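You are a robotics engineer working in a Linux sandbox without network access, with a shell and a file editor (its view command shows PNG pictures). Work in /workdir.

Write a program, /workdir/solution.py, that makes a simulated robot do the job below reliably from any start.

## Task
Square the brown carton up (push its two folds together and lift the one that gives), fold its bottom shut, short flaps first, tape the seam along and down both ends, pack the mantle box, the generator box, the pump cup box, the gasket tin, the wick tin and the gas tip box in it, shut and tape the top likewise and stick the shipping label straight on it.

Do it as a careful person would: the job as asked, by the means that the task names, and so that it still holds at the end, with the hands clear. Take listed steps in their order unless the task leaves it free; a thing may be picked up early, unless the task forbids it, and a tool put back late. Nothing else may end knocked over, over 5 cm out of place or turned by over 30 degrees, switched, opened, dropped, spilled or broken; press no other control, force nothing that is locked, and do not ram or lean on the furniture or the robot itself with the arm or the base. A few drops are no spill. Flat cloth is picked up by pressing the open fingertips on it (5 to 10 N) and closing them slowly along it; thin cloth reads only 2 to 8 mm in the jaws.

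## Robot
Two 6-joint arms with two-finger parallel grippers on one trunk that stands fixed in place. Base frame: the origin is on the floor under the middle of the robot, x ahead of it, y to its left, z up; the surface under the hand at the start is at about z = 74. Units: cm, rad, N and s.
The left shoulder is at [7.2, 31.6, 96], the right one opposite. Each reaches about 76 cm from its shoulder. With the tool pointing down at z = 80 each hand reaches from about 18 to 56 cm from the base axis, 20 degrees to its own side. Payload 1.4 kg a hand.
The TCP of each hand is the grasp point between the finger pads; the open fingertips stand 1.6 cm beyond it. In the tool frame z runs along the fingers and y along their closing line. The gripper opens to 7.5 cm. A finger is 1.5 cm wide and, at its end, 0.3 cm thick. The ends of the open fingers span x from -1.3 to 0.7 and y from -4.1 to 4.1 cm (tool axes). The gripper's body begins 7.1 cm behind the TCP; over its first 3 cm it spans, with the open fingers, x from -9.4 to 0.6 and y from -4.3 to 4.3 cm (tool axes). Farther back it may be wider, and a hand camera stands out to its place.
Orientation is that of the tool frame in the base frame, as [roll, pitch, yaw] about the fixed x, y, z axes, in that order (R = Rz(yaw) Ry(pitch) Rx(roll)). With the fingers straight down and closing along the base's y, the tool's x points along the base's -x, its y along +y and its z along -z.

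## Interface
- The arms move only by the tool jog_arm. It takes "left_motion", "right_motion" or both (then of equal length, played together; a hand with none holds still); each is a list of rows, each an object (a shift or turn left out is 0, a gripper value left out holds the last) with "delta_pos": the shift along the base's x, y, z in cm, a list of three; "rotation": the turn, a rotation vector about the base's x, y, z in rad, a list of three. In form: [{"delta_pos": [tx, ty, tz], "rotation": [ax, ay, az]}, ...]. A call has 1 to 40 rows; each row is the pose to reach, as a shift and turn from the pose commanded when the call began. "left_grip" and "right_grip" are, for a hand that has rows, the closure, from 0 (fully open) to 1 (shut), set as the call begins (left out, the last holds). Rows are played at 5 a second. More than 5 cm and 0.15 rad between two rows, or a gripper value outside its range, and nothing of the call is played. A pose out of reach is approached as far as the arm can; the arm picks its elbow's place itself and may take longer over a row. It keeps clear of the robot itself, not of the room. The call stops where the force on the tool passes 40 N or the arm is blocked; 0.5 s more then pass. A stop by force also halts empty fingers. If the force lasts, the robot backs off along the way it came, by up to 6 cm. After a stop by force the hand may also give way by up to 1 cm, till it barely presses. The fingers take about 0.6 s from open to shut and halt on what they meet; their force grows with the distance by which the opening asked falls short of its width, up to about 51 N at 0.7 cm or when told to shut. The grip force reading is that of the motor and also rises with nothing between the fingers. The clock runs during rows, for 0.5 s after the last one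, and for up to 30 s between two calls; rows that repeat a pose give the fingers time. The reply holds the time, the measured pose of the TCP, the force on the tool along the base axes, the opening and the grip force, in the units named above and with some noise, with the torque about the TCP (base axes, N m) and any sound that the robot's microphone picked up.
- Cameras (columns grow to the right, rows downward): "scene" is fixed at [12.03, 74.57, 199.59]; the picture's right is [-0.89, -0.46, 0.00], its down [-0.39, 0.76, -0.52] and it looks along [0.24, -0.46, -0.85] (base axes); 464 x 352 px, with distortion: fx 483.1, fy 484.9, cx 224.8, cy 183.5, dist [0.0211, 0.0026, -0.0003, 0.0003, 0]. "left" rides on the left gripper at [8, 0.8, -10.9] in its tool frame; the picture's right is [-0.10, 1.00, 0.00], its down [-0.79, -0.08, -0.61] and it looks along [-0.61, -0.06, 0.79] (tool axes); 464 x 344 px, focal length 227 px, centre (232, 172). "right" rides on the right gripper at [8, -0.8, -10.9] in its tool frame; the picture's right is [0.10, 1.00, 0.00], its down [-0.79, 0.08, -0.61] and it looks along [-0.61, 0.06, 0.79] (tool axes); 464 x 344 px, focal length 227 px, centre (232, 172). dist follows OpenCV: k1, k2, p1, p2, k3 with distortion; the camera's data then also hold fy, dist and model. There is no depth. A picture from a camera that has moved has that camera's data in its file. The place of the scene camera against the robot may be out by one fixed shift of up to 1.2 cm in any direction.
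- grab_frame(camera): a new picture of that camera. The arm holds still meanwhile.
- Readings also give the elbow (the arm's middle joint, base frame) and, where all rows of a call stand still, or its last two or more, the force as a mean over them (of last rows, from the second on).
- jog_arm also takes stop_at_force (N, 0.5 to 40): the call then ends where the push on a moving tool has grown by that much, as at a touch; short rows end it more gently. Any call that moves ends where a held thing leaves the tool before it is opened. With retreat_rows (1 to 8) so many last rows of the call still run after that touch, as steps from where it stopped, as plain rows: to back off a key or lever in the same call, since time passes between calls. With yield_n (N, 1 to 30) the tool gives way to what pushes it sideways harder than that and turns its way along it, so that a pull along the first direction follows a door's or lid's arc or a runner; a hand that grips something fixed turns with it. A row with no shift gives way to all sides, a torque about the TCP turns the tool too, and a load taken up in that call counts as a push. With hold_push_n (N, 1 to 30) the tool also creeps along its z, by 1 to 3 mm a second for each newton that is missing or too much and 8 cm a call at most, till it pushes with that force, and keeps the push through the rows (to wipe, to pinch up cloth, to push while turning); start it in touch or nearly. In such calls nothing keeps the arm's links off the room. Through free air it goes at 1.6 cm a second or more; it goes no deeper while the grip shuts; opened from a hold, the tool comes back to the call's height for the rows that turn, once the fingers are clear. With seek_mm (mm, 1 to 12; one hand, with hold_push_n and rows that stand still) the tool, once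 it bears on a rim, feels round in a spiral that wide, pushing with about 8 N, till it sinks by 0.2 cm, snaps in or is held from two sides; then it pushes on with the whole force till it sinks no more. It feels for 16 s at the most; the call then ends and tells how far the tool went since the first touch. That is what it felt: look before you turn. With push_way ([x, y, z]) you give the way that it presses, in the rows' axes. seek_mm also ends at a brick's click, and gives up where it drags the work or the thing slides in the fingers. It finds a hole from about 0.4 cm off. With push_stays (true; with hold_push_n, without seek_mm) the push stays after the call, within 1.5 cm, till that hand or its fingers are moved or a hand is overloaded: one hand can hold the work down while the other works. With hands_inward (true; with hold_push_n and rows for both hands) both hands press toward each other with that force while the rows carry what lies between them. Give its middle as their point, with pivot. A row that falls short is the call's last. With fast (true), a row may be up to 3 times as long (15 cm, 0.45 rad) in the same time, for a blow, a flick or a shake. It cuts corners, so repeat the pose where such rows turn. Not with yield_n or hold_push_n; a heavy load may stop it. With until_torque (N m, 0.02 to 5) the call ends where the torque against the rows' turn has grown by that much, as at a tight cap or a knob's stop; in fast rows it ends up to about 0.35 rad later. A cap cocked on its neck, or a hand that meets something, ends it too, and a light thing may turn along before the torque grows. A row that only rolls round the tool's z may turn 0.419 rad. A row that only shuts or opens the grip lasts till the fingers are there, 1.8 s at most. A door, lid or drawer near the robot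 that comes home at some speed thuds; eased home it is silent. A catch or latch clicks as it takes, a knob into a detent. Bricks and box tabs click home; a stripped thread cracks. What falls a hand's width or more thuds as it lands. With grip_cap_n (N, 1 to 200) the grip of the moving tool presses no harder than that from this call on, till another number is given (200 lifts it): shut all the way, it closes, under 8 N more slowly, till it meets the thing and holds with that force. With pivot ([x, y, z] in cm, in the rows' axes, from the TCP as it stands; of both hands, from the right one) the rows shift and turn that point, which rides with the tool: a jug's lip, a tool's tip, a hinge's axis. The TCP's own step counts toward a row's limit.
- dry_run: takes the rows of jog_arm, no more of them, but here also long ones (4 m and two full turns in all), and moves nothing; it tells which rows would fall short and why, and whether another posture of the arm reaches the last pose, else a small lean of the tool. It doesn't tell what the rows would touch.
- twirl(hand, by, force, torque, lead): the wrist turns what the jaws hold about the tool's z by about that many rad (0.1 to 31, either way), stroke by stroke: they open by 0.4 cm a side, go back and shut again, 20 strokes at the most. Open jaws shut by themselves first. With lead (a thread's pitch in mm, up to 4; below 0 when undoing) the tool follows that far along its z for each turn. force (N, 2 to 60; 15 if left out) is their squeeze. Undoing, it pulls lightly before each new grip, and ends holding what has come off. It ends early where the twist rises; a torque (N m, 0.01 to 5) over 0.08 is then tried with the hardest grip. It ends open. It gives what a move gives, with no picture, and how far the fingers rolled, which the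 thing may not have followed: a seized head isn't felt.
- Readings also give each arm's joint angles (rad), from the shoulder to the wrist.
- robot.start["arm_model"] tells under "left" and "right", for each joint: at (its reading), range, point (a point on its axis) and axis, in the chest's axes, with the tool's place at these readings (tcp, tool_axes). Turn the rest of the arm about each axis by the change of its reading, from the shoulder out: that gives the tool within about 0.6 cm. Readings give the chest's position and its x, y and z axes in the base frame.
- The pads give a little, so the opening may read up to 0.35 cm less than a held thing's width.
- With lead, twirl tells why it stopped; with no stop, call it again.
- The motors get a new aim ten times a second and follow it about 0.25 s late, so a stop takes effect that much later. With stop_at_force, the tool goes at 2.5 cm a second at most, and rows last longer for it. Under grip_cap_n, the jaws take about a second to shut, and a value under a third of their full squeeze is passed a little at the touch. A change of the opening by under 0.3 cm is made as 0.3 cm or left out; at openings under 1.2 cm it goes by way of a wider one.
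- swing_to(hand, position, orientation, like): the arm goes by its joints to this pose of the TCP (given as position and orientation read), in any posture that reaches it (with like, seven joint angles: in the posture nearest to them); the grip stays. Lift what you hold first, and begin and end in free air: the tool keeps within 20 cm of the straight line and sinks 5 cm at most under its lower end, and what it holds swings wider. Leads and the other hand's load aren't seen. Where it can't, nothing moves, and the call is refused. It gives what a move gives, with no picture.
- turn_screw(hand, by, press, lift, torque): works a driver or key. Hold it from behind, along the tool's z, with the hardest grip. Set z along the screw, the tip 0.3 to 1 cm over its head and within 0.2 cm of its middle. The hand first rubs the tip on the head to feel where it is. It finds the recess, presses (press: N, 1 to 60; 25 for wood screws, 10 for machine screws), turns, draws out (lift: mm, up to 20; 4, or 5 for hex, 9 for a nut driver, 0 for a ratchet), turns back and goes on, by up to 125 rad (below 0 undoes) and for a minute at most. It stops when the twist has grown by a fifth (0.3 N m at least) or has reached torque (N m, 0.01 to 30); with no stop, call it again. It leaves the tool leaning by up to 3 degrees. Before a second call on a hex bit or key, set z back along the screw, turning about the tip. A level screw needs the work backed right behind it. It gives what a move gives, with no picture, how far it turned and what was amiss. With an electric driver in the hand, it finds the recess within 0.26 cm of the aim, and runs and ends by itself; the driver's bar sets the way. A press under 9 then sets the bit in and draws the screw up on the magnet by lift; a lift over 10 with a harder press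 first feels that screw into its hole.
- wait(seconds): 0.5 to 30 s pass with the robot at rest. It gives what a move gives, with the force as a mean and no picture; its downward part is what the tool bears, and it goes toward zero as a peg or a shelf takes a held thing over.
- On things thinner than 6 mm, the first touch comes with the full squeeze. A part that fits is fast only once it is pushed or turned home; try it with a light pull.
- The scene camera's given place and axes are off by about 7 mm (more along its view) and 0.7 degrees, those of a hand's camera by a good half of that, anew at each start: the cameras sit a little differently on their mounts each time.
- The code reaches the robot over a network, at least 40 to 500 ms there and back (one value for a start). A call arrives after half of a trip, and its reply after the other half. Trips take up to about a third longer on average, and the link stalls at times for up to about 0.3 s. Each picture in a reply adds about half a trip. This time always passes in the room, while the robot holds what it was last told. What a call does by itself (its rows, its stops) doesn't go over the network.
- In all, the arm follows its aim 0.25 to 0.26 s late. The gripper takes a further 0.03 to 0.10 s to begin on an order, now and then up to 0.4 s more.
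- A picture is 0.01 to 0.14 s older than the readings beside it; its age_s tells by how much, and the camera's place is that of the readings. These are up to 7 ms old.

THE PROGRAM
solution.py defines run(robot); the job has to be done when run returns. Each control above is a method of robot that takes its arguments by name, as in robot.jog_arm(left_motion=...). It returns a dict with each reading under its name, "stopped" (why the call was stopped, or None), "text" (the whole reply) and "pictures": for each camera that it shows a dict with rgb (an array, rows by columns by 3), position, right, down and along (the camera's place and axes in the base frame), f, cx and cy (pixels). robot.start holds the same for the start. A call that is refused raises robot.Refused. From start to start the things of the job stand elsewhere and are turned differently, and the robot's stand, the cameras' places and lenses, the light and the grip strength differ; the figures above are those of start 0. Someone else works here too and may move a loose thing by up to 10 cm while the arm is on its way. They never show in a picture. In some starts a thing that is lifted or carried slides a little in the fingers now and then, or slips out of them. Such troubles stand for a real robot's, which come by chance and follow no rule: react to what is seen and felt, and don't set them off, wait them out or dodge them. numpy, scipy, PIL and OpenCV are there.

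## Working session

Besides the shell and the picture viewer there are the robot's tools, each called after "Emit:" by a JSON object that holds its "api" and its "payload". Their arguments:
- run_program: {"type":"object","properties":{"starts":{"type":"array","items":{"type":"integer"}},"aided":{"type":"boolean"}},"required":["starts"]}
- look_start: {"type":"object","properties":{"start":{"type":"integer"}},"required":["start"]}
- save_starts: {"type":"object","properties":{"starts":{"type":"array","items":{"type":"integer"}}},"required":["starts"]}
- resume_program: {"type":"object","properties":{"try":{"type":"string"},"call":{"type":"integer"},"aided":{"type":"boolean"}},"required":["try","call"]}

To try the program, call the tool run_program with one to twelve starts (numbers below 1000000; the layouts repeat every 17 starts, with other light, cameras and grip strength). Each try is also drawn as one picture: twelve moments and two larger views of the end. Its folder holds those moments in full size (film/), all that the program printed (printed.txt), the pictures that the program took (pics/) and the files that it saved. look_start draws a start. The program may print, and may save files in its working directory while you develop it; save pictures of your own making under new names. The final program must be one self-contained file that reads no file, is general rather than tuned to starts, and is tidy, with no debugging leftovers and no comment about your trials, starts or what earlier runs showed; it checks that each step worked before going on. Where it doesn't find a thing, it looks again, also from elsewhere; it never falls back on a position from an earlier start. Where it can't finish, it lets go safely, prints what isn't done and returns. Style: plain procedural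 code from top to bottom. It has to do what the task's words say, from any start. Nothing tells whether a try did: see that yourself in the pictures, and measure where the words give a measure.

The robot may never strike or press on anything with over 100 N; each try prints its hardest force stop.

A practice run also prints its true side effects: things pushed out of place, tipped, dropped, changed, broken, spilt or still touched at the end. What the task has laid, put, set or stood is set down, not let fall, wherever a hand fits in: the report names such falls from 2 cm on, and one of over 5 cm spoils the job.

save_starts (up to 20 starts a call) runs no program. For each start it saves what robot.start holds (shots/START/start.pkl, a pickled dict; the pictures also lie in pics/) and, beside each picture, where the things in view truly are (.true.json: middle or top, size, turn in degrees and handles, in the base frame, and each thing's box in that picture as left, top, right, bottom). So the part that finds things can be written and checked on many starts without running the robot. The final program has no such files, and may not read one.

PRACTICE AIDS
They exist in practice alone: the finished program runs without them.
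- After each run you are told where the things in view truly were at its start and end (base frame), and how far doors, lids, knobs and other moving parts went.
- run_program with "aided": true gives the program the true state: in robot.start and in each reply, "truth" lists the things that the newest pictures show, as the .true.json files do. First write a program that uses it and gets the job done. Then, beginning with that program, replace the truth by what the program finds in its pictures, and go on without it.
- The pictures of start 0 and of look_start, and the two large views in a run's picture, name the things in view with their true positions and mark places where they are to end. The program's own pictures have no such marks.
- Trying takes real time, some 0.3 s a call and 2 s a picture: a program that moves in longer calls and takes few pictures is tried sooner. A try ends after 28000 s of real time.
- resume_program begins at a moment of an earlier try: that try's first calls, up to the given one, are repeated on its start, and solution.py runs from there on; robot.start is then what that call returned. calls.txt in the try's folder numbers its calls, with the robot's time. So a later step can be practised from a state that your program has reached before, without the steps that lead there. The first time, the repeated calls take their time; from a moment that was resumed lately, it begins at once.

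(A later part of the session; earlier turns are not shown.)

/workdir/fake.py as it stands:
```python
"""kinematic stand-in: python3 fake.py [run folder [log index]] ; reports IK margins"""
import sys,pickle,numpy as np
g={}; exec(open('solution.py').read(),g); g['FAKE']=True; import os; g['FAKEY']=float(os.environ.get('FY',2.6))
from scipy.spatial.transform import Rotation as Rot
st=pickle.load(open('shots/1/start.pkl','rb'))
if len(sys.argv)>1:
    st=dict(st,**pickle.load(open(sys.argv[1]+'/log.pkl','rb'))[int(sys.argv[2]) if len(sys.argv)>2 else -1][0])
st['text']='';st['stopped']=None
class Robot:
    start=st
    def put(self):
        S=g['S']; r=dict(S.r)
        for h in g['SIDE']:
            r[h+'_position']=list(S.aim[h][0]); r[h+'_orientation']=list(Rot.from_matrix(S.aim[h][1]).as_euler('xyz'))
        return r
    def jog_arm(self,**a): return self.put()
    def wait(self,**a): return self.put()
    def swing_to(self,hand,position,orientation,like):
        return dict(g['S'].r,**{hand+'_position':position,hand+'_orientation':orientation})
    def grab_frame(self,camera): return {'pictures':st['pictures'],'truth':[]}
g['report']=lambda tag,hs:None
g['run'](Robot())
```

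```bash
cd /workdir; ls; cat lib0.py lib1.py lib2.py
```

```text
__pycache__
an1.py
an2.py
an3.py
an4.py
an5.py
an6.py
e1.py
e10.py
e11.py
e12.py
e13.py
e14.py
e15.py
e16.py
e17.py
e2.py
e3.py
e4.py
e5.py
e6.py
e7.py
e8.py
e9.py
fake.py
job.py
kin.py
lay.py
lib0.py
lib1.py
lib2.py
mk.py
mk.sh
mont.py
pics
runs
shots
solution.py
start0
v
warp.py
import math, pickle
import cv2
import numpy as np
from scipy.spatial.transform import Rotation as Rot
np.set_printoptions(precision=2, suppress=True, linewidth=160)
SIDE = {'left': 1.0, 'right': -1.0}
X, Y, Z = np.eye(3)
TABLE = 74.0
def vec(*a): return np.array(a, float)
def unit(v):
    v = np.asarray(v, float)
    return v / np.linalg.norm(v)
def turn(axis, deg): return Rot.from_rotvec(unit(axis) * math.radians(deg)).as_matrix()
def tool(z, x):
    z = unit(z); x = np.asarray(x, float); x = unit(x - z * (x @ z))
    return np.array([x, np.cross(z, x), z]).T
R0 = np.array([[0, 0, 1.], [0, 1, 0], [-1, 0, 0]])
LO = np.array([-2.58, -1.536, 0.035, -1.536, 0.035, -2.06]); HI = np.array([3.02, 2.06, 3.054, 1.536, 3.107, 2.06])
L1, L2, B2 = 26.4, math.hypot(24.5, 6), math.atan2(6, 24.5)
def wrap(a): return (a + math.pi) % (2 * math.pi) - math.pi
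def ik(h, p, R):
    """joint angles (six), margin to the nearest limit in rad, and points of the arm"""
    s = SIDE[h]
    w = p - 16.63 * R[:, 2] - 4.4 * R[:, 0]
    d = w - vec(6, 30 * s, 95.98)
    a1 = math.atan2(d[1], d[0])
    c1, s1 = math.cos(a1), math.sin(a1)
    M = np.array([[c1, s1, 0], [-s1, c1, 0], [0, 0, 1]]) @ R @ R0.T
    a5 = math.asin(max(-1, min(1, M[1, 0])))
    pit = math.atan2(-M[2, 0], M[0, 0])
    a6 = math.atan2(-M[1, 2], M[1, 1])
    r = math.hypot(d[0], d[1]) - 2 - 7.4 * math.cos(pit); z = d[2] + 7.4 * math.sin(pit)
    D = math.hypot(r, z)
    c = (D * D - L1 * L1 - L2 * L2) / (2 * L1 * L2)
    e = math.acos(max(-1, min(1, c)))
    a2 = math.atan2(r, z) - math.atan2(L2 * math.sin(e), L1 + L2 * math.cos(e))
    a3 = e - (math.pi / 2 - B2)
    a4 = wrap(pit - a2 - a3)
    q = np.array([-s * a1, a2, a3 + math.pi / 2, a4, math.pi / 2 + s * a5, -s * a6])
    m = min((q - LO).min(), (HI - q).min(), (L1 + L2 - D) / 10)
    u = vec(c1, s1, 0); sh = vec(6, 30 * s, 95.98) + 2 * u
    return q, m, np.array([sh, sh + L1 * (u * math.sin(a2) + Z * math.cos(a2)), sh + r * u + z * Z, w])
def Rof(o): return Rot.from_euler('xyz', o).as_matrix()
def rv(A, B): return Rot.from_matrix(B @ A.T).as_rotvec()
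def fk(h, q):
    """TCP, tool axes, and each joint's point and axis"""
    s = SIDE[h]
    steps = [(vec(6, 30 * s, 95.98), -s * Z, q[0]), (2 * X, Y, q[1]), (L1 * Z, Y, q[2] - math.pi / 2), (vec(24.5, 0, 6), Y, q[3]),
             (7.4 * X, s * Z, q[4] - math.pi / 2), (0 * X, -s * X, q[5])]
    p, R, pts, axs = np.zeros(3), np.eye(3), [], []
    for off, ax, a in steps:
        p = p + R @ off; pts.append(p); axs.append(R @ ax)
        R = R @ Rot.from_rotvec(ax * a).as_matrix()
    return p + R @ vec(16.63, 0, -4.4), R @ R0, np.array(pts), np.array(axs)
def jac(h, q):
    p, R, pts, axs = fk(h, q)
    return np.vstack([np.cross(axs, p - pts).T / 100, axs.T])
KP = np.array([80, 80, 80, 10, 10, 10.])
def loaded(h, p, R, F, T=(0, 0, 0)):
    q = ik(h, np.asarray(p, float), R)[0]
    return fk(h, q + jac(h, q).T @ np.r_[F, T] / KP)[:2]
def outward(h, p): return unit((np.asarray(p, float) - vec(6, 30 * SIDE[h], 0)) * [1, 1, 0])
def lean(h, p, R, want=0.12):
    """R, leant away from the shoulder by as little as reaching p takes"""
    ax = np.cross(outward(h, p), Z)
    for a in range(0, 62, 2):
        A = turn(ax, a) @ R
        if ik(h, np.asarray(p, float), A)[1] > want: break
    return A
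def project(cam, P):
    d = np.asarray(P, float) - cam['position']
    z = d @ cam['along']; x = d @ cam['right'] / z; y = d @ cam['down'] / z
    if 'dist' in cam:
        k1, k2, p1, p2, k3 = cam['dist']; r2 = x * x + y * y; k = 1 + r2 * (k1 + r2 * (k2 + r2 * k3))
        x, y = x * k + 2 * p1 * x * y + p2 * (r2 + 2 * x * x), y * k + p1 * (r2 + 2 * y * y) + 2 * p2 * x * y
    return np.stack([cam['cx'] + cam['f'] * x, cam['cy'] + cam.get('fy', cam['f']) * y], -1)
BAND = np.array([4.5, 13, 9, 5, 5, 7]) * 1e-3
class S: pass
FAKE = False; FAKEY = 2.6
def init(robot):
    S.robot = robot; S.r = robot.start; S.n = 0; S.truth = {}; S.log = []; S.W = {}
    S.cmd, S.aim, S.off, S.bias = {}, {}, {}, {}
    for h in SIDE: resync(h)
def resync(h):
    S.cmd[h] = pose(h); S.aim[h] = pose(h) + (np.zeros(3),); S.off[h] = np.zeros(6); S.bias[h] = np.zeros(6)
def pose(h): return np.array(S.r[h + '_position'], float), Rof(S.r[h + '_orientation'])
def force(h): return np.array(S.r[h + '_contact_force'], float)
def fm(v, d=1): return '[' + ' '.join('%.*f' % (d, x) for x in v) + ']'
def extra(r):
    return ' | '.join(l[:170] for l in r['text'].split('\n') if not l.startswith(('clock', 'left_', 'right_', 'chest', 'stopped')) and 'joints allow' not in l and 'stops so far' not in l)
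def report(tag, hs):
    S.log.append(({k: v for k, v in S.r.items() if k not in ('pictures', 'arm_model')}, dict(S.cmd), dict(S.aim)))
    pickle.dump(S.log, open('log.pkl', 'wb'))
    if tag in ('#', 'fix') and not S.r['stopped'] and not extra(S.r): return
    for h in hs:
        p, R = pose(h)
        print('%d %s %s p%s e%s a%s F%s w%.2f' % (S.n, tag, h[0], fm(p), fm(p - S.aim[h][0]), fm(np.degrees(rv(S.aim[h][1], R)), 0), fm(force(h), 0), S.r[h + '_gripper_width']), *([(S.r['stopped'] or '')[:110], extra(S.r)] if h == hs[-1] else []))
def path(moves, step=2.6, ang=0.08, grip=None, tag='', hold=0, **kw):
    """moves: hand -> list of (p, R[, F]); equal lengths"""
    hs = list(moves); aims = {h: [] for h in hs}; cur = {h: S.aim[h] for h in hs}
    for k in range(len(moves[hs[0]])):
        nxt = {h: (np.asarray(moves[h][k][0], float), moves[h][k][1], np.asarray(moves[h][k][2], float) if len(moves[h][k]) > 2 else np.zeros(3)) for h in hs}
        n = max(max(np.linalg.norm(nxt[h][0] - cur[h][0]) / step, np.linalg.norm(rv(cur[h][1], nxt[h][1])) / ang, np.linalg.norm(nxt[h][2] - cur[h][2]) / 1.8) for h in hs)
        n = max(1, math.ceil(n))
        for h in hs:
            (p0, A, F0), (p1, B, F1) = cur[h], nxt[h]; w = rv(A, B)
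            aims[h] += [(p0 + (p1 - p0) * i / n, Rot.from_rotvec(w * i / n).as_matrix() @ A, F0 + (F1 - F0) * i / n) for i in range(1, n + 1)]
        cur = nxt
    for h in hs: aims[h] += [aims[h][-1]] * hold
    for i in range(0, len(aims[hs[0]]), 40):
        a = dict(kw); worst = (9,)
        for h in hs:
            p0, A = S.cmd[h]; q0 = ik(h, *S.aim[h][:2])[0]; rows = []
            for p, R, F in aims[h][i:i + 40]:
                q, m, _ = ik(h, p, R)
                if FAKE: m = min(m, (_[3][0] - 24 + (_[3][2] - 84) * 1.5) / 10 + .05) if _[3][2] < 90 else m
                if FAKE and m < worst[0]: worst = (m, h, p, q)
                if m < -.03 and not FAKE: raise RuntimeError('IK %s %s %s %s' % (h, tag, fm(p), fm(q, 2)))
                S.off[h] = np.clip(S.off[h] + 4 * (q - q0), -BAND, BAND); q0 = q
                c = fk(h, np.clip(q + S.off[h] + S.bias[h] + jac(h, q)[:3].T @ F / KP, LO + .005, HI - .005))[:2]
                rows.append({'delta_pos': [float(v) for v in c[0] - p0], 'rotation': [float(v) for v in rv(A, c[1])]})
                S.cmd[h] = c; S.aim[h] = (p, R, F)
            a[h + '_motion'] = rows
            if grip and h in grip: a[h + '_grip'] = grip[h]
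        if FAKE and worst[0] < .08: print('MARGIN %.2f' % worst[0], worst[1], tag, S.n, fm(worst[2]), fm(worst[3], 2))
        S.r = S.robot.jog_arm(**a); S.n += 1
        report(tag, hs)
        if S.r['stopped'] or 'out of reach' in S.r['text']:
            for h in hs: resync(h)
            return False
    return True
def go(h, p, R=None, F=(0, 0, 0), grip=None, **kw):
    return path({h: [(p, S.aim[h][1] if R is None else R, F)]}, grip=None if grip is None else {h: grip}, **kw)
def grip(h, g, hold=3, **kw): return go(h, *S.aim[h], grip=g, hold=hold, tag='grip', **kw)
def trim(h, tol=0.12, n=2):
    for i in range(n):
        p, R = pose(h)
        if np.linalg.norm(p - S.aim[h][0]) < tol: break
        e = ik(h, *S.aim[h][:2])[0] - ik(h, p, R)[0]
        q = ik(h, *S.cmd[h])[0] - ik(h, p, R)[0]
        new = np.where(np.abs(e) > .002, np.sign(e) * BAND, S.off[h])
        S.bias[h] += np.where(new * S.off[h] > 0, e, 0); S.off[h] = new
        go(h, *S.aim[h], tag='fix')
def swing(h, p, R):
    q, m, _ = ik(h, np.asarray(p, float), R)
    if m < 0: print('  IK! swing', q)
    S.r = S.robot.swing_to(hand=h, position=[float(v) for v in p], orientation=[float(v) for v in Rot.from_matrix(R).as_euler('xyz')], like=[float(v) for v in np.insert(q, 2, 0)]); S.n += 1
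    resync(h); S.cmd[h] = (np.asarray(p, float), R); S.aim[h] = S.cmd[h] + (np.zeros(3),); report('swing', [h])
def snap(c):
    r = S.robot.grab_frame(camera=c); S.n += 1
    S.truth = {o['name']: o for o in r.get('truth') or []}
    return r['pictures'][c]
def carton(all=False):
    t = S.truth
    s = ' '.join('%s=%.0f' % (''.join(w[0] for w in n.split()[2:]), o['now']) for n, o in t.items() if 'now' in o and 'carton' in n and 'back wall' not in n and (all or abs(o['now']) > 2.6))
    for n in ['brown carton', 'red tape gun']:
        if n in t: s += ' | %s %s y%.0f t%.0f' % (n.split()[-1], fm(t[n]['centre']), t[n]['yaw'], t[n]['tilt'])
    print('   T', S.n, s)
def flat(cam='scene'):
    if FAKE: return vec(50 if FAKEY>-10 else 54,FAKEY+7.5,74),-Y,X
    snap(cam);carton()
    o=S.truth['brown carton inside']; c=np.array(o['top']);c[2]=74
    u=turn(Z,o['yaw'])@X; n=np.cross(Z,u)
    return c+4.45*n,u,n
def touch(h, p, R, down=1.0):
    """p: where the TCP should meet the surface; returns the height at which it does"""
    go(h, p - down * Z, R, step=.35, tag='#', hold=1)
    return pose(h)[0][2]
def back(cam='scene'):
    """frame of the back wall: origin at flat-coordinates (0,0) on its inner face, columns u,n,m"""
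    if FAKE: return np.zeros(3),np.eye(3)
    snap(cam); carton()
    o=S.truth['brown carton back wall']; n=-unit(o['axis']); d=np.array(o['pivot'])-o['centre']; d-=n*(d@n)
    u=turn(n,-.9)@unit(d); m=np.cross(u,n)
    return np.array(o['pivot'])-26*u, np.array([u,n,m]).T
def save(name, cam):
    c = snap(cam); cv2.imwrite(name + '.png', c['rgb'][:, :, ::-1]); return c
def look(h, at, frm, up):
    """tool pose that puts the camera of hand h at frm, looking at at; up: rough direction of the tool's x"""
    s = SIDE[h]; al = unit([-.61, -.06 * s, .79]); A = tool(al, X); B = tool(np.asarray(at, float) - frm, up); R = B @ A.T
    return np.asarray(frm, float) - R @ vec(8, .8 * s, -10.9), R
def gun():
    o = S.truth['red tape gun']; f = turn(Z, o['yaw']) @ X; t = np.cross(Z, f)
    return np.array(o['centre']) + 14.15 * f - 5.05 * t, f, t
def ongun(roller, f, t, sig=30, a=19.5):
    s = np.cross(f, t); g = math.radians(sig)
    return roller - a * f + 2.8 * t, tool(f * math.sin(g) - s * math.cos(g), -f * math.cos(g) - s * math.sin(g))
def gunpose(roller, d, lam):
    l = math.radians(lam)
    return roller, -Z * math.cos(l) - d * math.sin(l), -d * math.cos(l) + Z * math.sin(l)
def box(cam='scene',guess=None):
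    """centre and axes u,n,m of the squared carton"""
    if FAKE: return guess or (vec(45,-5,86.7),np.array([X,-Z,Y]).T)
    snap(cam); carton()
    o=S.truth['brown carton back wall']; n=-unit(o['axis']); d=np.array(o['pivot'])-o['centre']; d-=n*(d@n)
    u=turn(n,-.9)@unit(d); m=np.cross(u,n); t=math.radians(180-o['now'])
    return np.array(o['centre'])-7.5*(u*math.cos(t)+m*math.sin(t))-.18*m, np.array([u,n,m]).T
def margin(h,L): return min(ik(h,np.asarray(w[0],float),w[1])[1] for w in L)
def both(L,**kw):
    return path({h:[f(h) for f in L] for h in SIDE},**kw)
def effort(h):
    """force that the hand exerts, from the joints' deflection"""
    q=ik(h,*pose(h))[0]; d=ik(h,*S.cmd[h])[0]-q; d=d-np.clip(d,-BAND*.7,BAND*.7); J=jac(h,q)[:3].T
    return np.linalg.lstsq(J/(KP*BAND)[:,None],d/BAND,rcond=None)[0]
def see(cam='scene'):
    if not FAKE: snap(cam); carton()
def frame(guess):
    if FAKE: return guess
    see(); o=S.truth['brown carton']; f=-turn(Z,o['yaw'])@X; w=np.cross(Z,f)
    return np.array(o['centre'])-7.67*w,f,w
def moment(a,width): return .11*width*(a-max(0,.62*(a-10)))
```

```bash
cd /workdir; cat job.py; cat mk.py; cat e9.py | head -80
```

```text
PS=-12
def flapframe(u,n,b):
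    b,ps=np.radians([b,PS]); d=n*np.cos(b)-Z*np.sin(b)
    return tool(d*np.cos(ps)+u*np.sin(ps),u)
def hook():
    c,u,n=flat(); S.W.update(c=c,u=u,n=n)
    P=tool(-Z+.5*n+.75*u,-n)
    def ap(z): return c+9*u+1.5*n+Z*z-1.5*P[:,2]
    R=flapframe(u,n,30)
    def at(nn,z,w=7.5,R=R): return c+14*u+nn*n+Z*z-1.6*R[:,2]+(w/2+.3)*R[:,1]*np.sign(R[2,1])-.5*R[:,0]
    path({'left':[(ap(14)-10*u,P),(ap(3.5),P)],'right':[(at(-12,12)+6*u,R),(at(-14,3),R)]},tag='#',grip={'left':1,'right':0})
    path({'left':[(ap(.5),P),(ap(.5),P,-12*Z)]},step=.4,tag='#')
    zr=touch('right',at(-14,0),R)-at(0,0)[2]
    path({'right':[(at(-14,zr),R),(at(-11,zr),R)]},step=.4,tag='#')
    n0=(pose('right')[0]-at(0,0))@n
    go('right',at(n0+.1,zr+1.4),R,1*n+1*Z,step=.4,tag='#')
    go('right',at(n0+3,zr+.9),R,4*n+1*Z,step=.4,tag='#')
    n1=(pose('right')[0]-at(0,0))@n
    print('zr %.1f n0 %.1f n1 %.1f'%(zr,n0,n1))
    go('right',at(n1,zr+.7),R,step=.4,tag='#')
    path({'left':[(ap(.5),P),(ap(4),P),(ap(10)-12*u,P)]},step=2,tag='#')
    R2=flapframe(u,n,27)
    go('right',at(n1+1.2,zr+7.5,.4,R2),R2,step=1,grip=1,hold=4)
def square():
    u,n=S.W['u'],S.W['n']; gu,gn=13.5,-12
    far=(pose('right')[0]-gu*u+23.8*n)*[1,1,0]+74*Z
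    def at(h,t,push=0,back=0,up=0):
        pit=np.interp(t,[60,100],[15,0]); T=turn(-u,pit); N,M=T@n,T@Z
        a=u*math.cos(math.radians(t))+M*math.sin(math.radians(t))
        fold=far-12.9*N+(np.interp(t,[35,90],[0,13])-11.2)*u+.35*M
        G=fold+15*a+(gu-4)*u+gn*N+np.interp(t,[0,30],[1.8,1])*M; C=fold-2*N
        F=unit(G-C)*push
        if h=='right': return G,flapframe(u,n,np.interp(t,[0,30],[27,20])+pit-15+np.interp(t,[100,130],[0,8])),-F-np.interp(t,[75,100],[0,6])*Z
        R=tool(-Z+.4*n+np.interp(t,[40,100],[.05,.8])*u,-n)
        tip=C-(.4+back)*u; tip=tip+R[:,2]*(tip[2]-74.8)/-R[2,2]
        return tip-1.5*R[:,2]+up*Z,R,F
    path({'left':[at('left',2,0,4,9),at('left',2,0,3)]},tag='#',step=1.5)
    go('left',*at('left',2,0,-.5),step=.6,tag='#')
    both([lambda h:at(h,2,12)],step=.6,tag='#')
    for t,f in ((20,14),(40,13),(60,8),(80,4),(100,2)):
        both([lambda h:at(h,t,f)],step=.8,tag='#')
        if t in (40,60): see()
    both([lambda h:at(h,118,0,5,2),lambda h:at(h,134,0,10,3)],step=.7,tag='#'); see()
    p,R,_=S.aim['left']
    path({'right':[at('right',110),at('right',90)[:2]],'left':[(p+10*Z-4*u,R),(vec(35,25,102),R)]},step=1.2,tag='#')
def stand():
    u,n=S.W['u'],S.W['n']; C=S.W['C']=vec(47,-5,74)
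    p,R=S.aim['right'][:2]
    Rg=np.array([u,n,Z])@flapframe(u,n,0)
    def at(pitch,yaw): return turn(Z,-yaw)@turn(Y,pitch)@np.array([-Y,X,Z]).T@Rg
    end=C+vec(1.5,-8.6,24.7)
    path({'right':[(p+5*Z,at(30,0)),(vec(38,(p[1]+end[1])/2,103),at(60,0)),(end+vec(-6,0,4),at(80,45)),(end+vec(-3,0,2),at(96,90))]},step=1.5,ang=.07,tag='#')
    go('right',end,turn(Y,-6)@at(96,90),step=.5,hold=2);see()
def true_up():
    B=pose('right')[0]*[1,1,0]+vec(-1.5,.7,96.5)
    L=tool(vec(.15,-.4,-1),Y)
    def at(t,gap=0): return B-11*X+11*(turn(Z,t)@X)+(.6+gap)*X-1.5*L[:,2],L
    path({'left':[(at(74,3)[0]+vec(0,2,4.5),L),at(74,3)]},tag='#',step=1.5)
    go('left',*at(108),step=.6,tag='#',hold=2);see()
    go('left',*at(85,2),step=.8,tag='#')
    p,R=S.aim['right'][:2]
    go('right',p,R,grip=.7,hold=2,tag='#')
    path({'right':[(p+vec(-1.5,-1.5,5),tool(vec(.5,.3,-1),R[:,0]))],'left':[(at(85,2)[0]+vec(-2,6,6),tool(vec(.3,-.4,-1),Y))]},tag='#');see()
def arc(H,o,a,rho,off=0):
    r=math.radians(a)
    return H+rho*(Z*math.cos(r)-o*math.sin(r))+off*(o*math.cos(r)+Z*math.sin(r))
def tilted(d,deg): return d*math.sin(math.radians(deg))-Z*math.cos(math.radians(deg))
def show(a,h): print(a,fm(effort(h),0),fm(pose(h)[0]-S.aim[h][0]),end='');see()
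def brace(h,H,o,gap=0,up=0):
    """closed fingertips against the wall under the crease H, whose outward normal is o"""
    w=np.cross(Z,o); side=w*np.sign(w[1])*SIDE[h] if abs(o[0])>.7 else -X
    if o[0]>.7:
        p=H+(.9+gap)*o+2*side+(up-1.8)*Z; return p,lean(h,p,tool(.3*o-.75*side-Z,side))
    R=tool(-1.3*o-.6*side-Z,-Z)
    return H+(.6+gap)*o+(up-.7)*Z-1.5*R[:,2],R
def push(h,H,o,a,gap=0,k=1,wide=1):
    R=tool(tilted(-o,np.interp(a,[40,100],[50,38])),o)
    F=-k*wide*(np.interp(a,[0,15,40,70],[0,3,3,0])*o+np.interp(a,[0,20,50,90,110],[0,3,7,9,12])*Z)
    return arc(H,o,a,5.2,.7+gap)-1.5*R[:,2],R,F
def far_flap():
    C,f,w=frame((vec(47,-5,86.7),X,Y)); C[2]=91.8; H=C+11*f
    def at(a,gap=0,k=1):
        z=unit(np.interp(a,[0,40,90],[.35,.35,.4])*w-Z+np.interp(a,[0,40,90],[.95,.9,.25])*f); R=tool(z,-w)
        up=R[:,1]*np.sign(R[2,1]); V=k*np.interp(a,[0,10,30,60,90,110],[8,10,8,9,11,13])
        return (arc(H,f,a,7.5)+z+.4*up if a<=40 else arc(H,f,a,5,.5)-1.5*z)+gap*Z,R,-V*Z
    path({'left':[brace('left',C-11*f,-f,4,10),brace('left',C-11*f,-f,2.5)]},tag='#')
    path({'right':[at(0,3,0)],'left':[brace('left',C-11*f,-f,0)]},grip={'right':1,'left':1},tag='#')
    path({'right':[at(0,0,0),at(0)]},step=.6,tag='#')
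    for a in (30,60,85,108):
        if not path({'right':[at(b) for b in (a-20,a-10,a)]},step=.6,tag='#',hold=2): break
        show(a,'right')
    path({'right':[at(100,0,.4),at(90,0,0),at(80,4,0),at(60,7,0)]},step=1.2,tag='#');see()
def fold(h,b,H,o,B,top,wide):
    """hand h folds the flap on crease H while hand b braces the crease B"""
    over=lambda p,R,*F:(p*[1,1,0]+104*Z,R)
    path({h:[over(*push(h,H,o,0,4)),push(h,H,o,0,3)],b:[brace(b,B,-o,2,10),brace(b,B,-o,2.5)]},grip={h:.2,b:1},tag='#',step=1.8)
    path({b:[brace(b,B,-o)],h:[push(h,H,o,0)]},step=.6,tag='#')
    for a in top:
        if not path({h:[push(h,H,o,c,wide=wide) for c in (a-20,a-10,a)]},step=.6,tag='#',hold=2): break
        show(a,h)
    path({h:[push(h,H,o,85,0,0),push(h,H,o,50,2,0),over(*push(h,H,o,20,3))],b:[brace(b,B,-o,2),brace(b,B,-o,2,5),brace(b,B,-o,2,10)]},step=1.5,tag='#');see()
def near_flap():
    C,f,w=frame((vec(47,-5,86.7),X,Y)); C[2]=91.8
    fold('left','right',C-11*f,-f,C+11*f,(30,60,85,108),1)
def front_flap():
    C,f,w=frame((vec(47,-5,86.7),X,Y)); C[2]=92.1
    go('left',C+vec(-12,16,12),tag='#');go('right',C+vec(0,-14,12),tag='#')
    fold('left','right',C+7.5*w,w,C-7.5*w,(20,45,70,92),1.3)
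def back_flap():
    C,f,w=frame((vec(47,-5,86.7),X,Y)); C[2]=92.1
    fold('right','left',C-7.5*w,-w,C+7.5*w,(20,45,70,92),1.3)
STAGES=[hook,square,stand,true_up,far_flap,near_flap,front_flap,back_flap]
"""python3 mk.py [run folder, last stage done [, stage to stop after]] -> solution.py"""
import sys,pickle,base64,os,py_compile
src=''.join(open(f).read() for f in ('lib0.py','lib1.py','lib2.py','job.py'))
blob=None; a=sys.argv[1:]
if a and a[0].startswith('runs'):
    st=pickle.load(open(a[0]+'/states.pkl','rb'))[a[1]]; a=a[2:]
    blob=base64.b64encode(pickle.dumps(st)).decode(); print('resume call',st['n'])
src+='\nBLOB=%r\nSTOP=%r\n'%(blob,a[0] if a else None)+'''
def run(robot):
    import base64
    init(robot); names=[f.__name__ for f in STAGES]; k=0; states={}
    if BLOB:
        st=pickle.loads(base64.b64decode(BLOB)); k=names.index(st.pop('stage'))+1; r=st.pop('r')
        for a,v in st.items(): setattr(S,a,v)
        if FAKE: S.r=dict(S.r,**r)
    for f in STAGES[k:]:
        print('--',f.__name__,S.n); f()
        states[f.__name__]=pickle.loads(pickle.dumps(dict({a:getattr(S,a) for a in ('cmd','aim','off','bias','n','W')},stage=f.__name__,r={k:v for k,v in S.r.items() if k not in ('pictures','arm_model','truth')})))
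        if not FAKE: pickle.dump(states,open('states.pkl','wb'))
        if f.__name__==STOP: break
'''
open('solution.py','w').write(src); py_compile.compile('solution.py',doraise=True)
os.system('python3 fake.py 2>&1 | grep -E "MARGIN|Error|line|CLOSE"')
def hand(h,C,A,off,tilt,gap=0,F=0,dl=12):
    s=SIDE[h]; f,w,up=A.T; t=math.radians(tilt); f=turn(w,dl)@f
    z=-s*w*math.cos(t)+f*math.sin(t); R=tool(z,f)
    return C+A@off+s*w*(7.85+gap)-1.5*z,R,-s*w*F
def run(robot):
    init(robot)
    C,B=box(guess=(vec(51.5,4.35,85.3),turn(Z,-10.5)@np.array([Z,X,Y]).T))
    w=unit(B[:,2]*[1,1,0]); A=np.array([np.cross(w,Z),w,Z]).T; off=vec(0,0,4)
    for h in SIDE:
        p,R,_=hand(h,C,A,off,30,6); swing(h,p+6*Z,R)
    both([lambda h:hand(h,C,A,off,30,6),lambda h:hand(h,C,A,off,30,2)],grip={'left':0,'right':1},tag='#',step=1.5)
    both([lambda h:hand(h,C,A,off,30,0),lambda h:hand(h,C,A,off,30,0,4)],step=.4,hold=2,tag='#')
    C2=vec(43,-5,92.5)
    both([lambda h:hand(h,vec(*C[:2],92.5),A,off,30,0,4)],step=1,tag='#');box()
    for a in (10,30,50,70,90):
        both([lambda h:hand(h,C2,turn(Y,a),off,30,0,4)],step=1,ang=.05,tag='#');print(fm(box()[1][:,1],2))
    C2[2]=86.7
    both([lambda h:hand(h,C2,turn(Y,90),off,30,0,4)],step=.6,tag='#',hold=2);box()
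    both([lambda h:hand(h,C2,turn(Y,90),off,30,0,0),lambda h:hand(h,C2,turn(Y,90),off,30,4,0)],step=.8,tag='#')
    C,B=box();print(C,B)
    if B[2,1]>-.9: return
    w=unit(B[:,2]*[1,1,0]); f=np.cross(w,Z); H=vec(*C[:2],91.7)
    def at(h,a,gap=0,rho=5.3):
        s=SIDE[h]; o=s*w; r=math.radians(a); l=math.radians(55-a/5)
        z=unit(-o*math.sin(l)-Z*math.cos(l)+.25*f); R=tool(z,o)
        return H+7.5*o+s*2*f+rho*(Z*math.cos(r)-o*math.sin(r))+(.8+gap)*(o*math.cos(r)+Z*math.sin(r))-1.5*z,R
    both([lambda h:at(h,0,4)],grip={'left':1,'right':1},tag='#')
    both([lambda h:at(h,0,0)],step=.6,tag='#')
    for a in (15,30,50,70,90,110):
        if not both([lambda h:at(h,a-8),lambda h:at(h,a)],step=.5,tag='#'): break
        print(a,fm(effort('left')),fm(effort('right')));box()
    both([lambda h:(pose(h)[0]+10*Z+SIDE[h]*8*w,at(h,30)[1])],tag='#');box()
```

```bash
cd /workdir; sed -i 's/over=lambda p,R,\*F:(p\*\[1,1,0\]+104\*Z,R)/over=lambda p,R,*F:(p*[1,1,0]+103*Z,lean(h,p*[1,1,0]+103*Z,R))/' job.py; python3 mk.py runs/058_start1 true_up
```

```text
resume call 33
```

Emit:
{"api": "resume_program", "payload": {"try": "runs/058_start1", "call": 33, "aided": true}}

```text
start 1: the program crashed; ended at 148 s after 36 calls; force stops 0; side effects: none; picture: runs/061_start1/film.png
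truly, at the start (base frame, cm): brown carton middle [51.4, 10.1, 74.2], turned -88.0 degrees; mantle box middle [43.4, 39.2, 76.7], turned 67.0 degrees; brown carton inside top [46.9, 9.9, 81.8], turned -88.0 degrees; generator box middle [63.7, 32.1, 76.4], turned 68.0 degrees; pump cup box middle [47.1, 49.1, 76.6], turned 72.0 degrees; gasket tin middle [53.0, 35.1, 76.4], turned 67.0 degrees; wick tin middle [56.9, 45.4, 76.8], turned 72.0 degrees; gas tip box middle [67.6, 42.4, 76.5], turned 72.0 degrees; shipping label middle [54.4, -39.9, 82.7], turned -89.0 degrees; brown carton back bottom flap middle [43.0, -5.2, 75.1], turned to 0.0 degrees (shut 90.0, open 0.0); brown carton front bottom flap middle [42.5, 9.8, 74.2], turned to 0.0 degrees (shut 90.0, open 0.0); brown carton left bottom flap middle [42.8, 13.3, 74.8], turned to 0.0 degrees (shut 90.0, open 0.0); brown carton back wall middle [51.9, -4.9, 75.1], turned to 178.0 degrees (shut 90.0, open 0.0); brown carton left wall middle [51.3, 13.6, 74.8], turned to 2.0 degrees (shut 90.0, open 0.0); brown carton back top flap middle [60.7, -4.7, 75.1], turned to 0.0 degrees (shut 90.0, open 0.0); red tape gun middle [53.5, -24.4, 78.1], turned 1.0 degrees
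truly, at the end (base frame, cm): brown carton middle [47.1, -1.8, 86.6], turned -174.0 degrees; mantle box middle [43.4, 39.2, 76.7], turned 67.0 degrees; brown carton inside top [47.8, -9.0, 91.7], turned -174.0 degrees; generator box middle [63.7, 32.1, 76.4], turned 68.0 degrees; pump cup box middle [47.1, 49.1, 76.6], turned 72.0 degrees; gasket tin middle [53.0, 35.1, 76.4], turned 67.0 degrees; wick tin middle [56.9, 45.4, 76.8], turned 72.0 degrees; gas tip box middle [67.6, 42.4, 76.5], turned 72.0 degrees; shipping label middle [54.4, -39.9, 82.7], turned -89.0 degrees; brown carton back bottom flap middle [48.0, -16.6, 96.7], turned to -3.7 degrees (shut 90.0, open 0.0); brown carton front bottom flap middle [47.0, -1.2, 95.5], turned to 1.3 degrees (shut 90.0, open 0.0); brown carton back wall middle [48.1, -17.1, 87.8], turned to 92.3 degrees (shut 90.0, open 0.0); brown carton left bottom flap middle [55.1, -8.1, 93.3], turned to 68.2 degrees (shut 90.0, open 0.0); brown carton right bottom flap middle [36.3, -9.9, 95.7], turned to -1.1 degrees (shut 90.0, open 0.0); brown carton right wall middle [36.5, -10.5, 87.2], turned to 87.7 degrees (shut 90.0, open 0.0); brown carton left wall middle [58.7, -8.3, 87.2], turned to 87.7 degrees (shut 90.0, open 0.0)
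truly, parts that move: brown carton back bottom flap turns from 90 (shut) to 0 (open) degrees: 0 at the start, -6.4 to 0.1 on the way, -3.7 at the end; brown carton front bottom flap turns from 90 (shut) to 0 (open) degrees: 0 at the start, -0.6 to 10 on the way, 1.3 at the end; brown carton left bottom flap turns from 90 (shut) to 0 (open) degrees: 0 at the start, -0.9 to 122.1 on the way, 68.2 at the end; brown carton back wall turns from 90 (shut) to 0 (open) degrees: 178 at the start, 86.5 to 178 on the way, 92.3 at the end; brown carton left wall turns from 90 (shut) to 0 (open) degrees: 2 at the start, 2 to 93.5 on the way, 87.7 at the end; brown carton back top flap turns from 90 (shut) to 0 (open) degrees: 0 at the start, 0 to 5.6 on the way, 5.6 at the end; brown carton right bottom flap turns from 90 (shut) to 0 (open) degrees: -1.3 at the start, -1.3 to -1.1 on the way, -1.1 at the end; brown carton right wall turns from 90 (shut) to 0 (open) degrees: 93.5 at the start, 87.3 to 93.5 on the way, 87.7 at the end
ed (arm near the other arm); the commanded pose is now the meas 
51 # l p[30.5 -7.7 99.3] e[-6.0 -0.3 1.7] a[0 -1 -8] F[-0 1 -0] w6.05  left hand out of reach, approached as far as the arm can: row 1 (row 1: the arm would meet the other arm; short by 0.8 cm and 0.017 rad)
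52 # l p[30.9 -7.4 99.3] e[-1.9 0.4 -3.7] a[0 -1 -7] F[-1 2 -1] w6.05
52 # r p[59.2 -6.4 99.2] e[-1.4 0.0 -0.8] a[-3 0 -2] F[-12 -4 -4] w0.00  left hand out of reach, approached as far as the arm can: row 1 (row 1: the arm would meet the other arm; short by 0.9 cm and 0.017 rad) | right hand out of reach, approached as far as the arm can: row 1 (row 1: the arm would meet the other arm; short by 0.9 cm and 0.017 rad)
   T 53 lbf=68 lw=87 rw=87 bbf=-6 | carton [45.6 1.5 86.6] y-173 t90
-- front_flap 53
   T 54 lbf=68 lw=87 rw=87 bbf=-6 | carton [45.6 1.5 86.6] y-173 t90
20 [1 -4 -2] [-0.2 0.5 -2.0]   T 60 fbf=7 lbf=68 lw=90 | carton [45.3 0.9 87.0] y-174 t91
45 [1 -5 -1] [-1.5 2.6 -5.1]   T 62 lbf=68 | carton [45.4 0.3 86.6] y-172 t90
70 [1 -5 -7] [-1.6 3.7 -3.9]   T 64 fbf=7 lbf=68 btf=3 | carton [45.4 -0.2 86.6] y-172 t90
92 [2 -7 -15] [-1.6 4.0 -2.0]   T 66 fbf=10 lbf=69 btf=6 ftf=-4 | carton [45.5 -0.6 86.6] y-173 t90
   T 68 bbf=-4 lbf=68 rw=88 lw=88 | carton [47.1 -1.8 86.6] y-174 t86
-- back_flap 68
   T 69 bbf=-4 lbf=68 rw=88 lw=88 | carton [47.1 -1.8 86.6] y-174 t86
Traceback (most recent call last):
  File "solution.py", line 336, in run
    print('--',f.__name__,S.n); f()
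                                ~^^
  File "solution.py", line 322, in back_flap
    fold('right','left',C-7.5*w,-w,C+7.5*w,(20,45,70,92),1.3)
    ~~~~^^^^^^^^^^^^^^^^^^^^^^^^^^^^^^^^^^^^^^^^^^^^^^^^^^^^^
  File "solution.py", line 307, in fold
    path({h:[over(*push(h,H,o,0,4)),push(h,H,o,0,3)],b:[brace(b,B,-o,2,10),brace(b,B,-o,2.5)]},grip={h:.2,b:1},tag='#',step=1.8)
    ~~~~^^^^^^^^^^^^^^^^^^^^^^^^^^^^^^^^^^^^^^^^^^^^^^^^^^^^^^^^^^^^^^^^^^^^^^^^^^^^^^^^^^^^^^^^^^^^^^^^^^^^^^^^^^^^^^^^^^^^^^^^
  File "solution.py", line 118, in path
    if m < -.03 and not FAKE: raise RuntimeError('IK %s %s %s %s' % (h, tag, fm(p), fm(q, 2)))
                              ^^^^^^^^^^^^^^^^^^^^^^^^^^^^^^^^^^^^^^^^^^^^^^^^^^^^^^^^^^^^^^^^
RuntimeError: IK right # [49.2 -22.0 99.8] [-0.05 0.67 0.96 1.58 0.69 -1.81]
```

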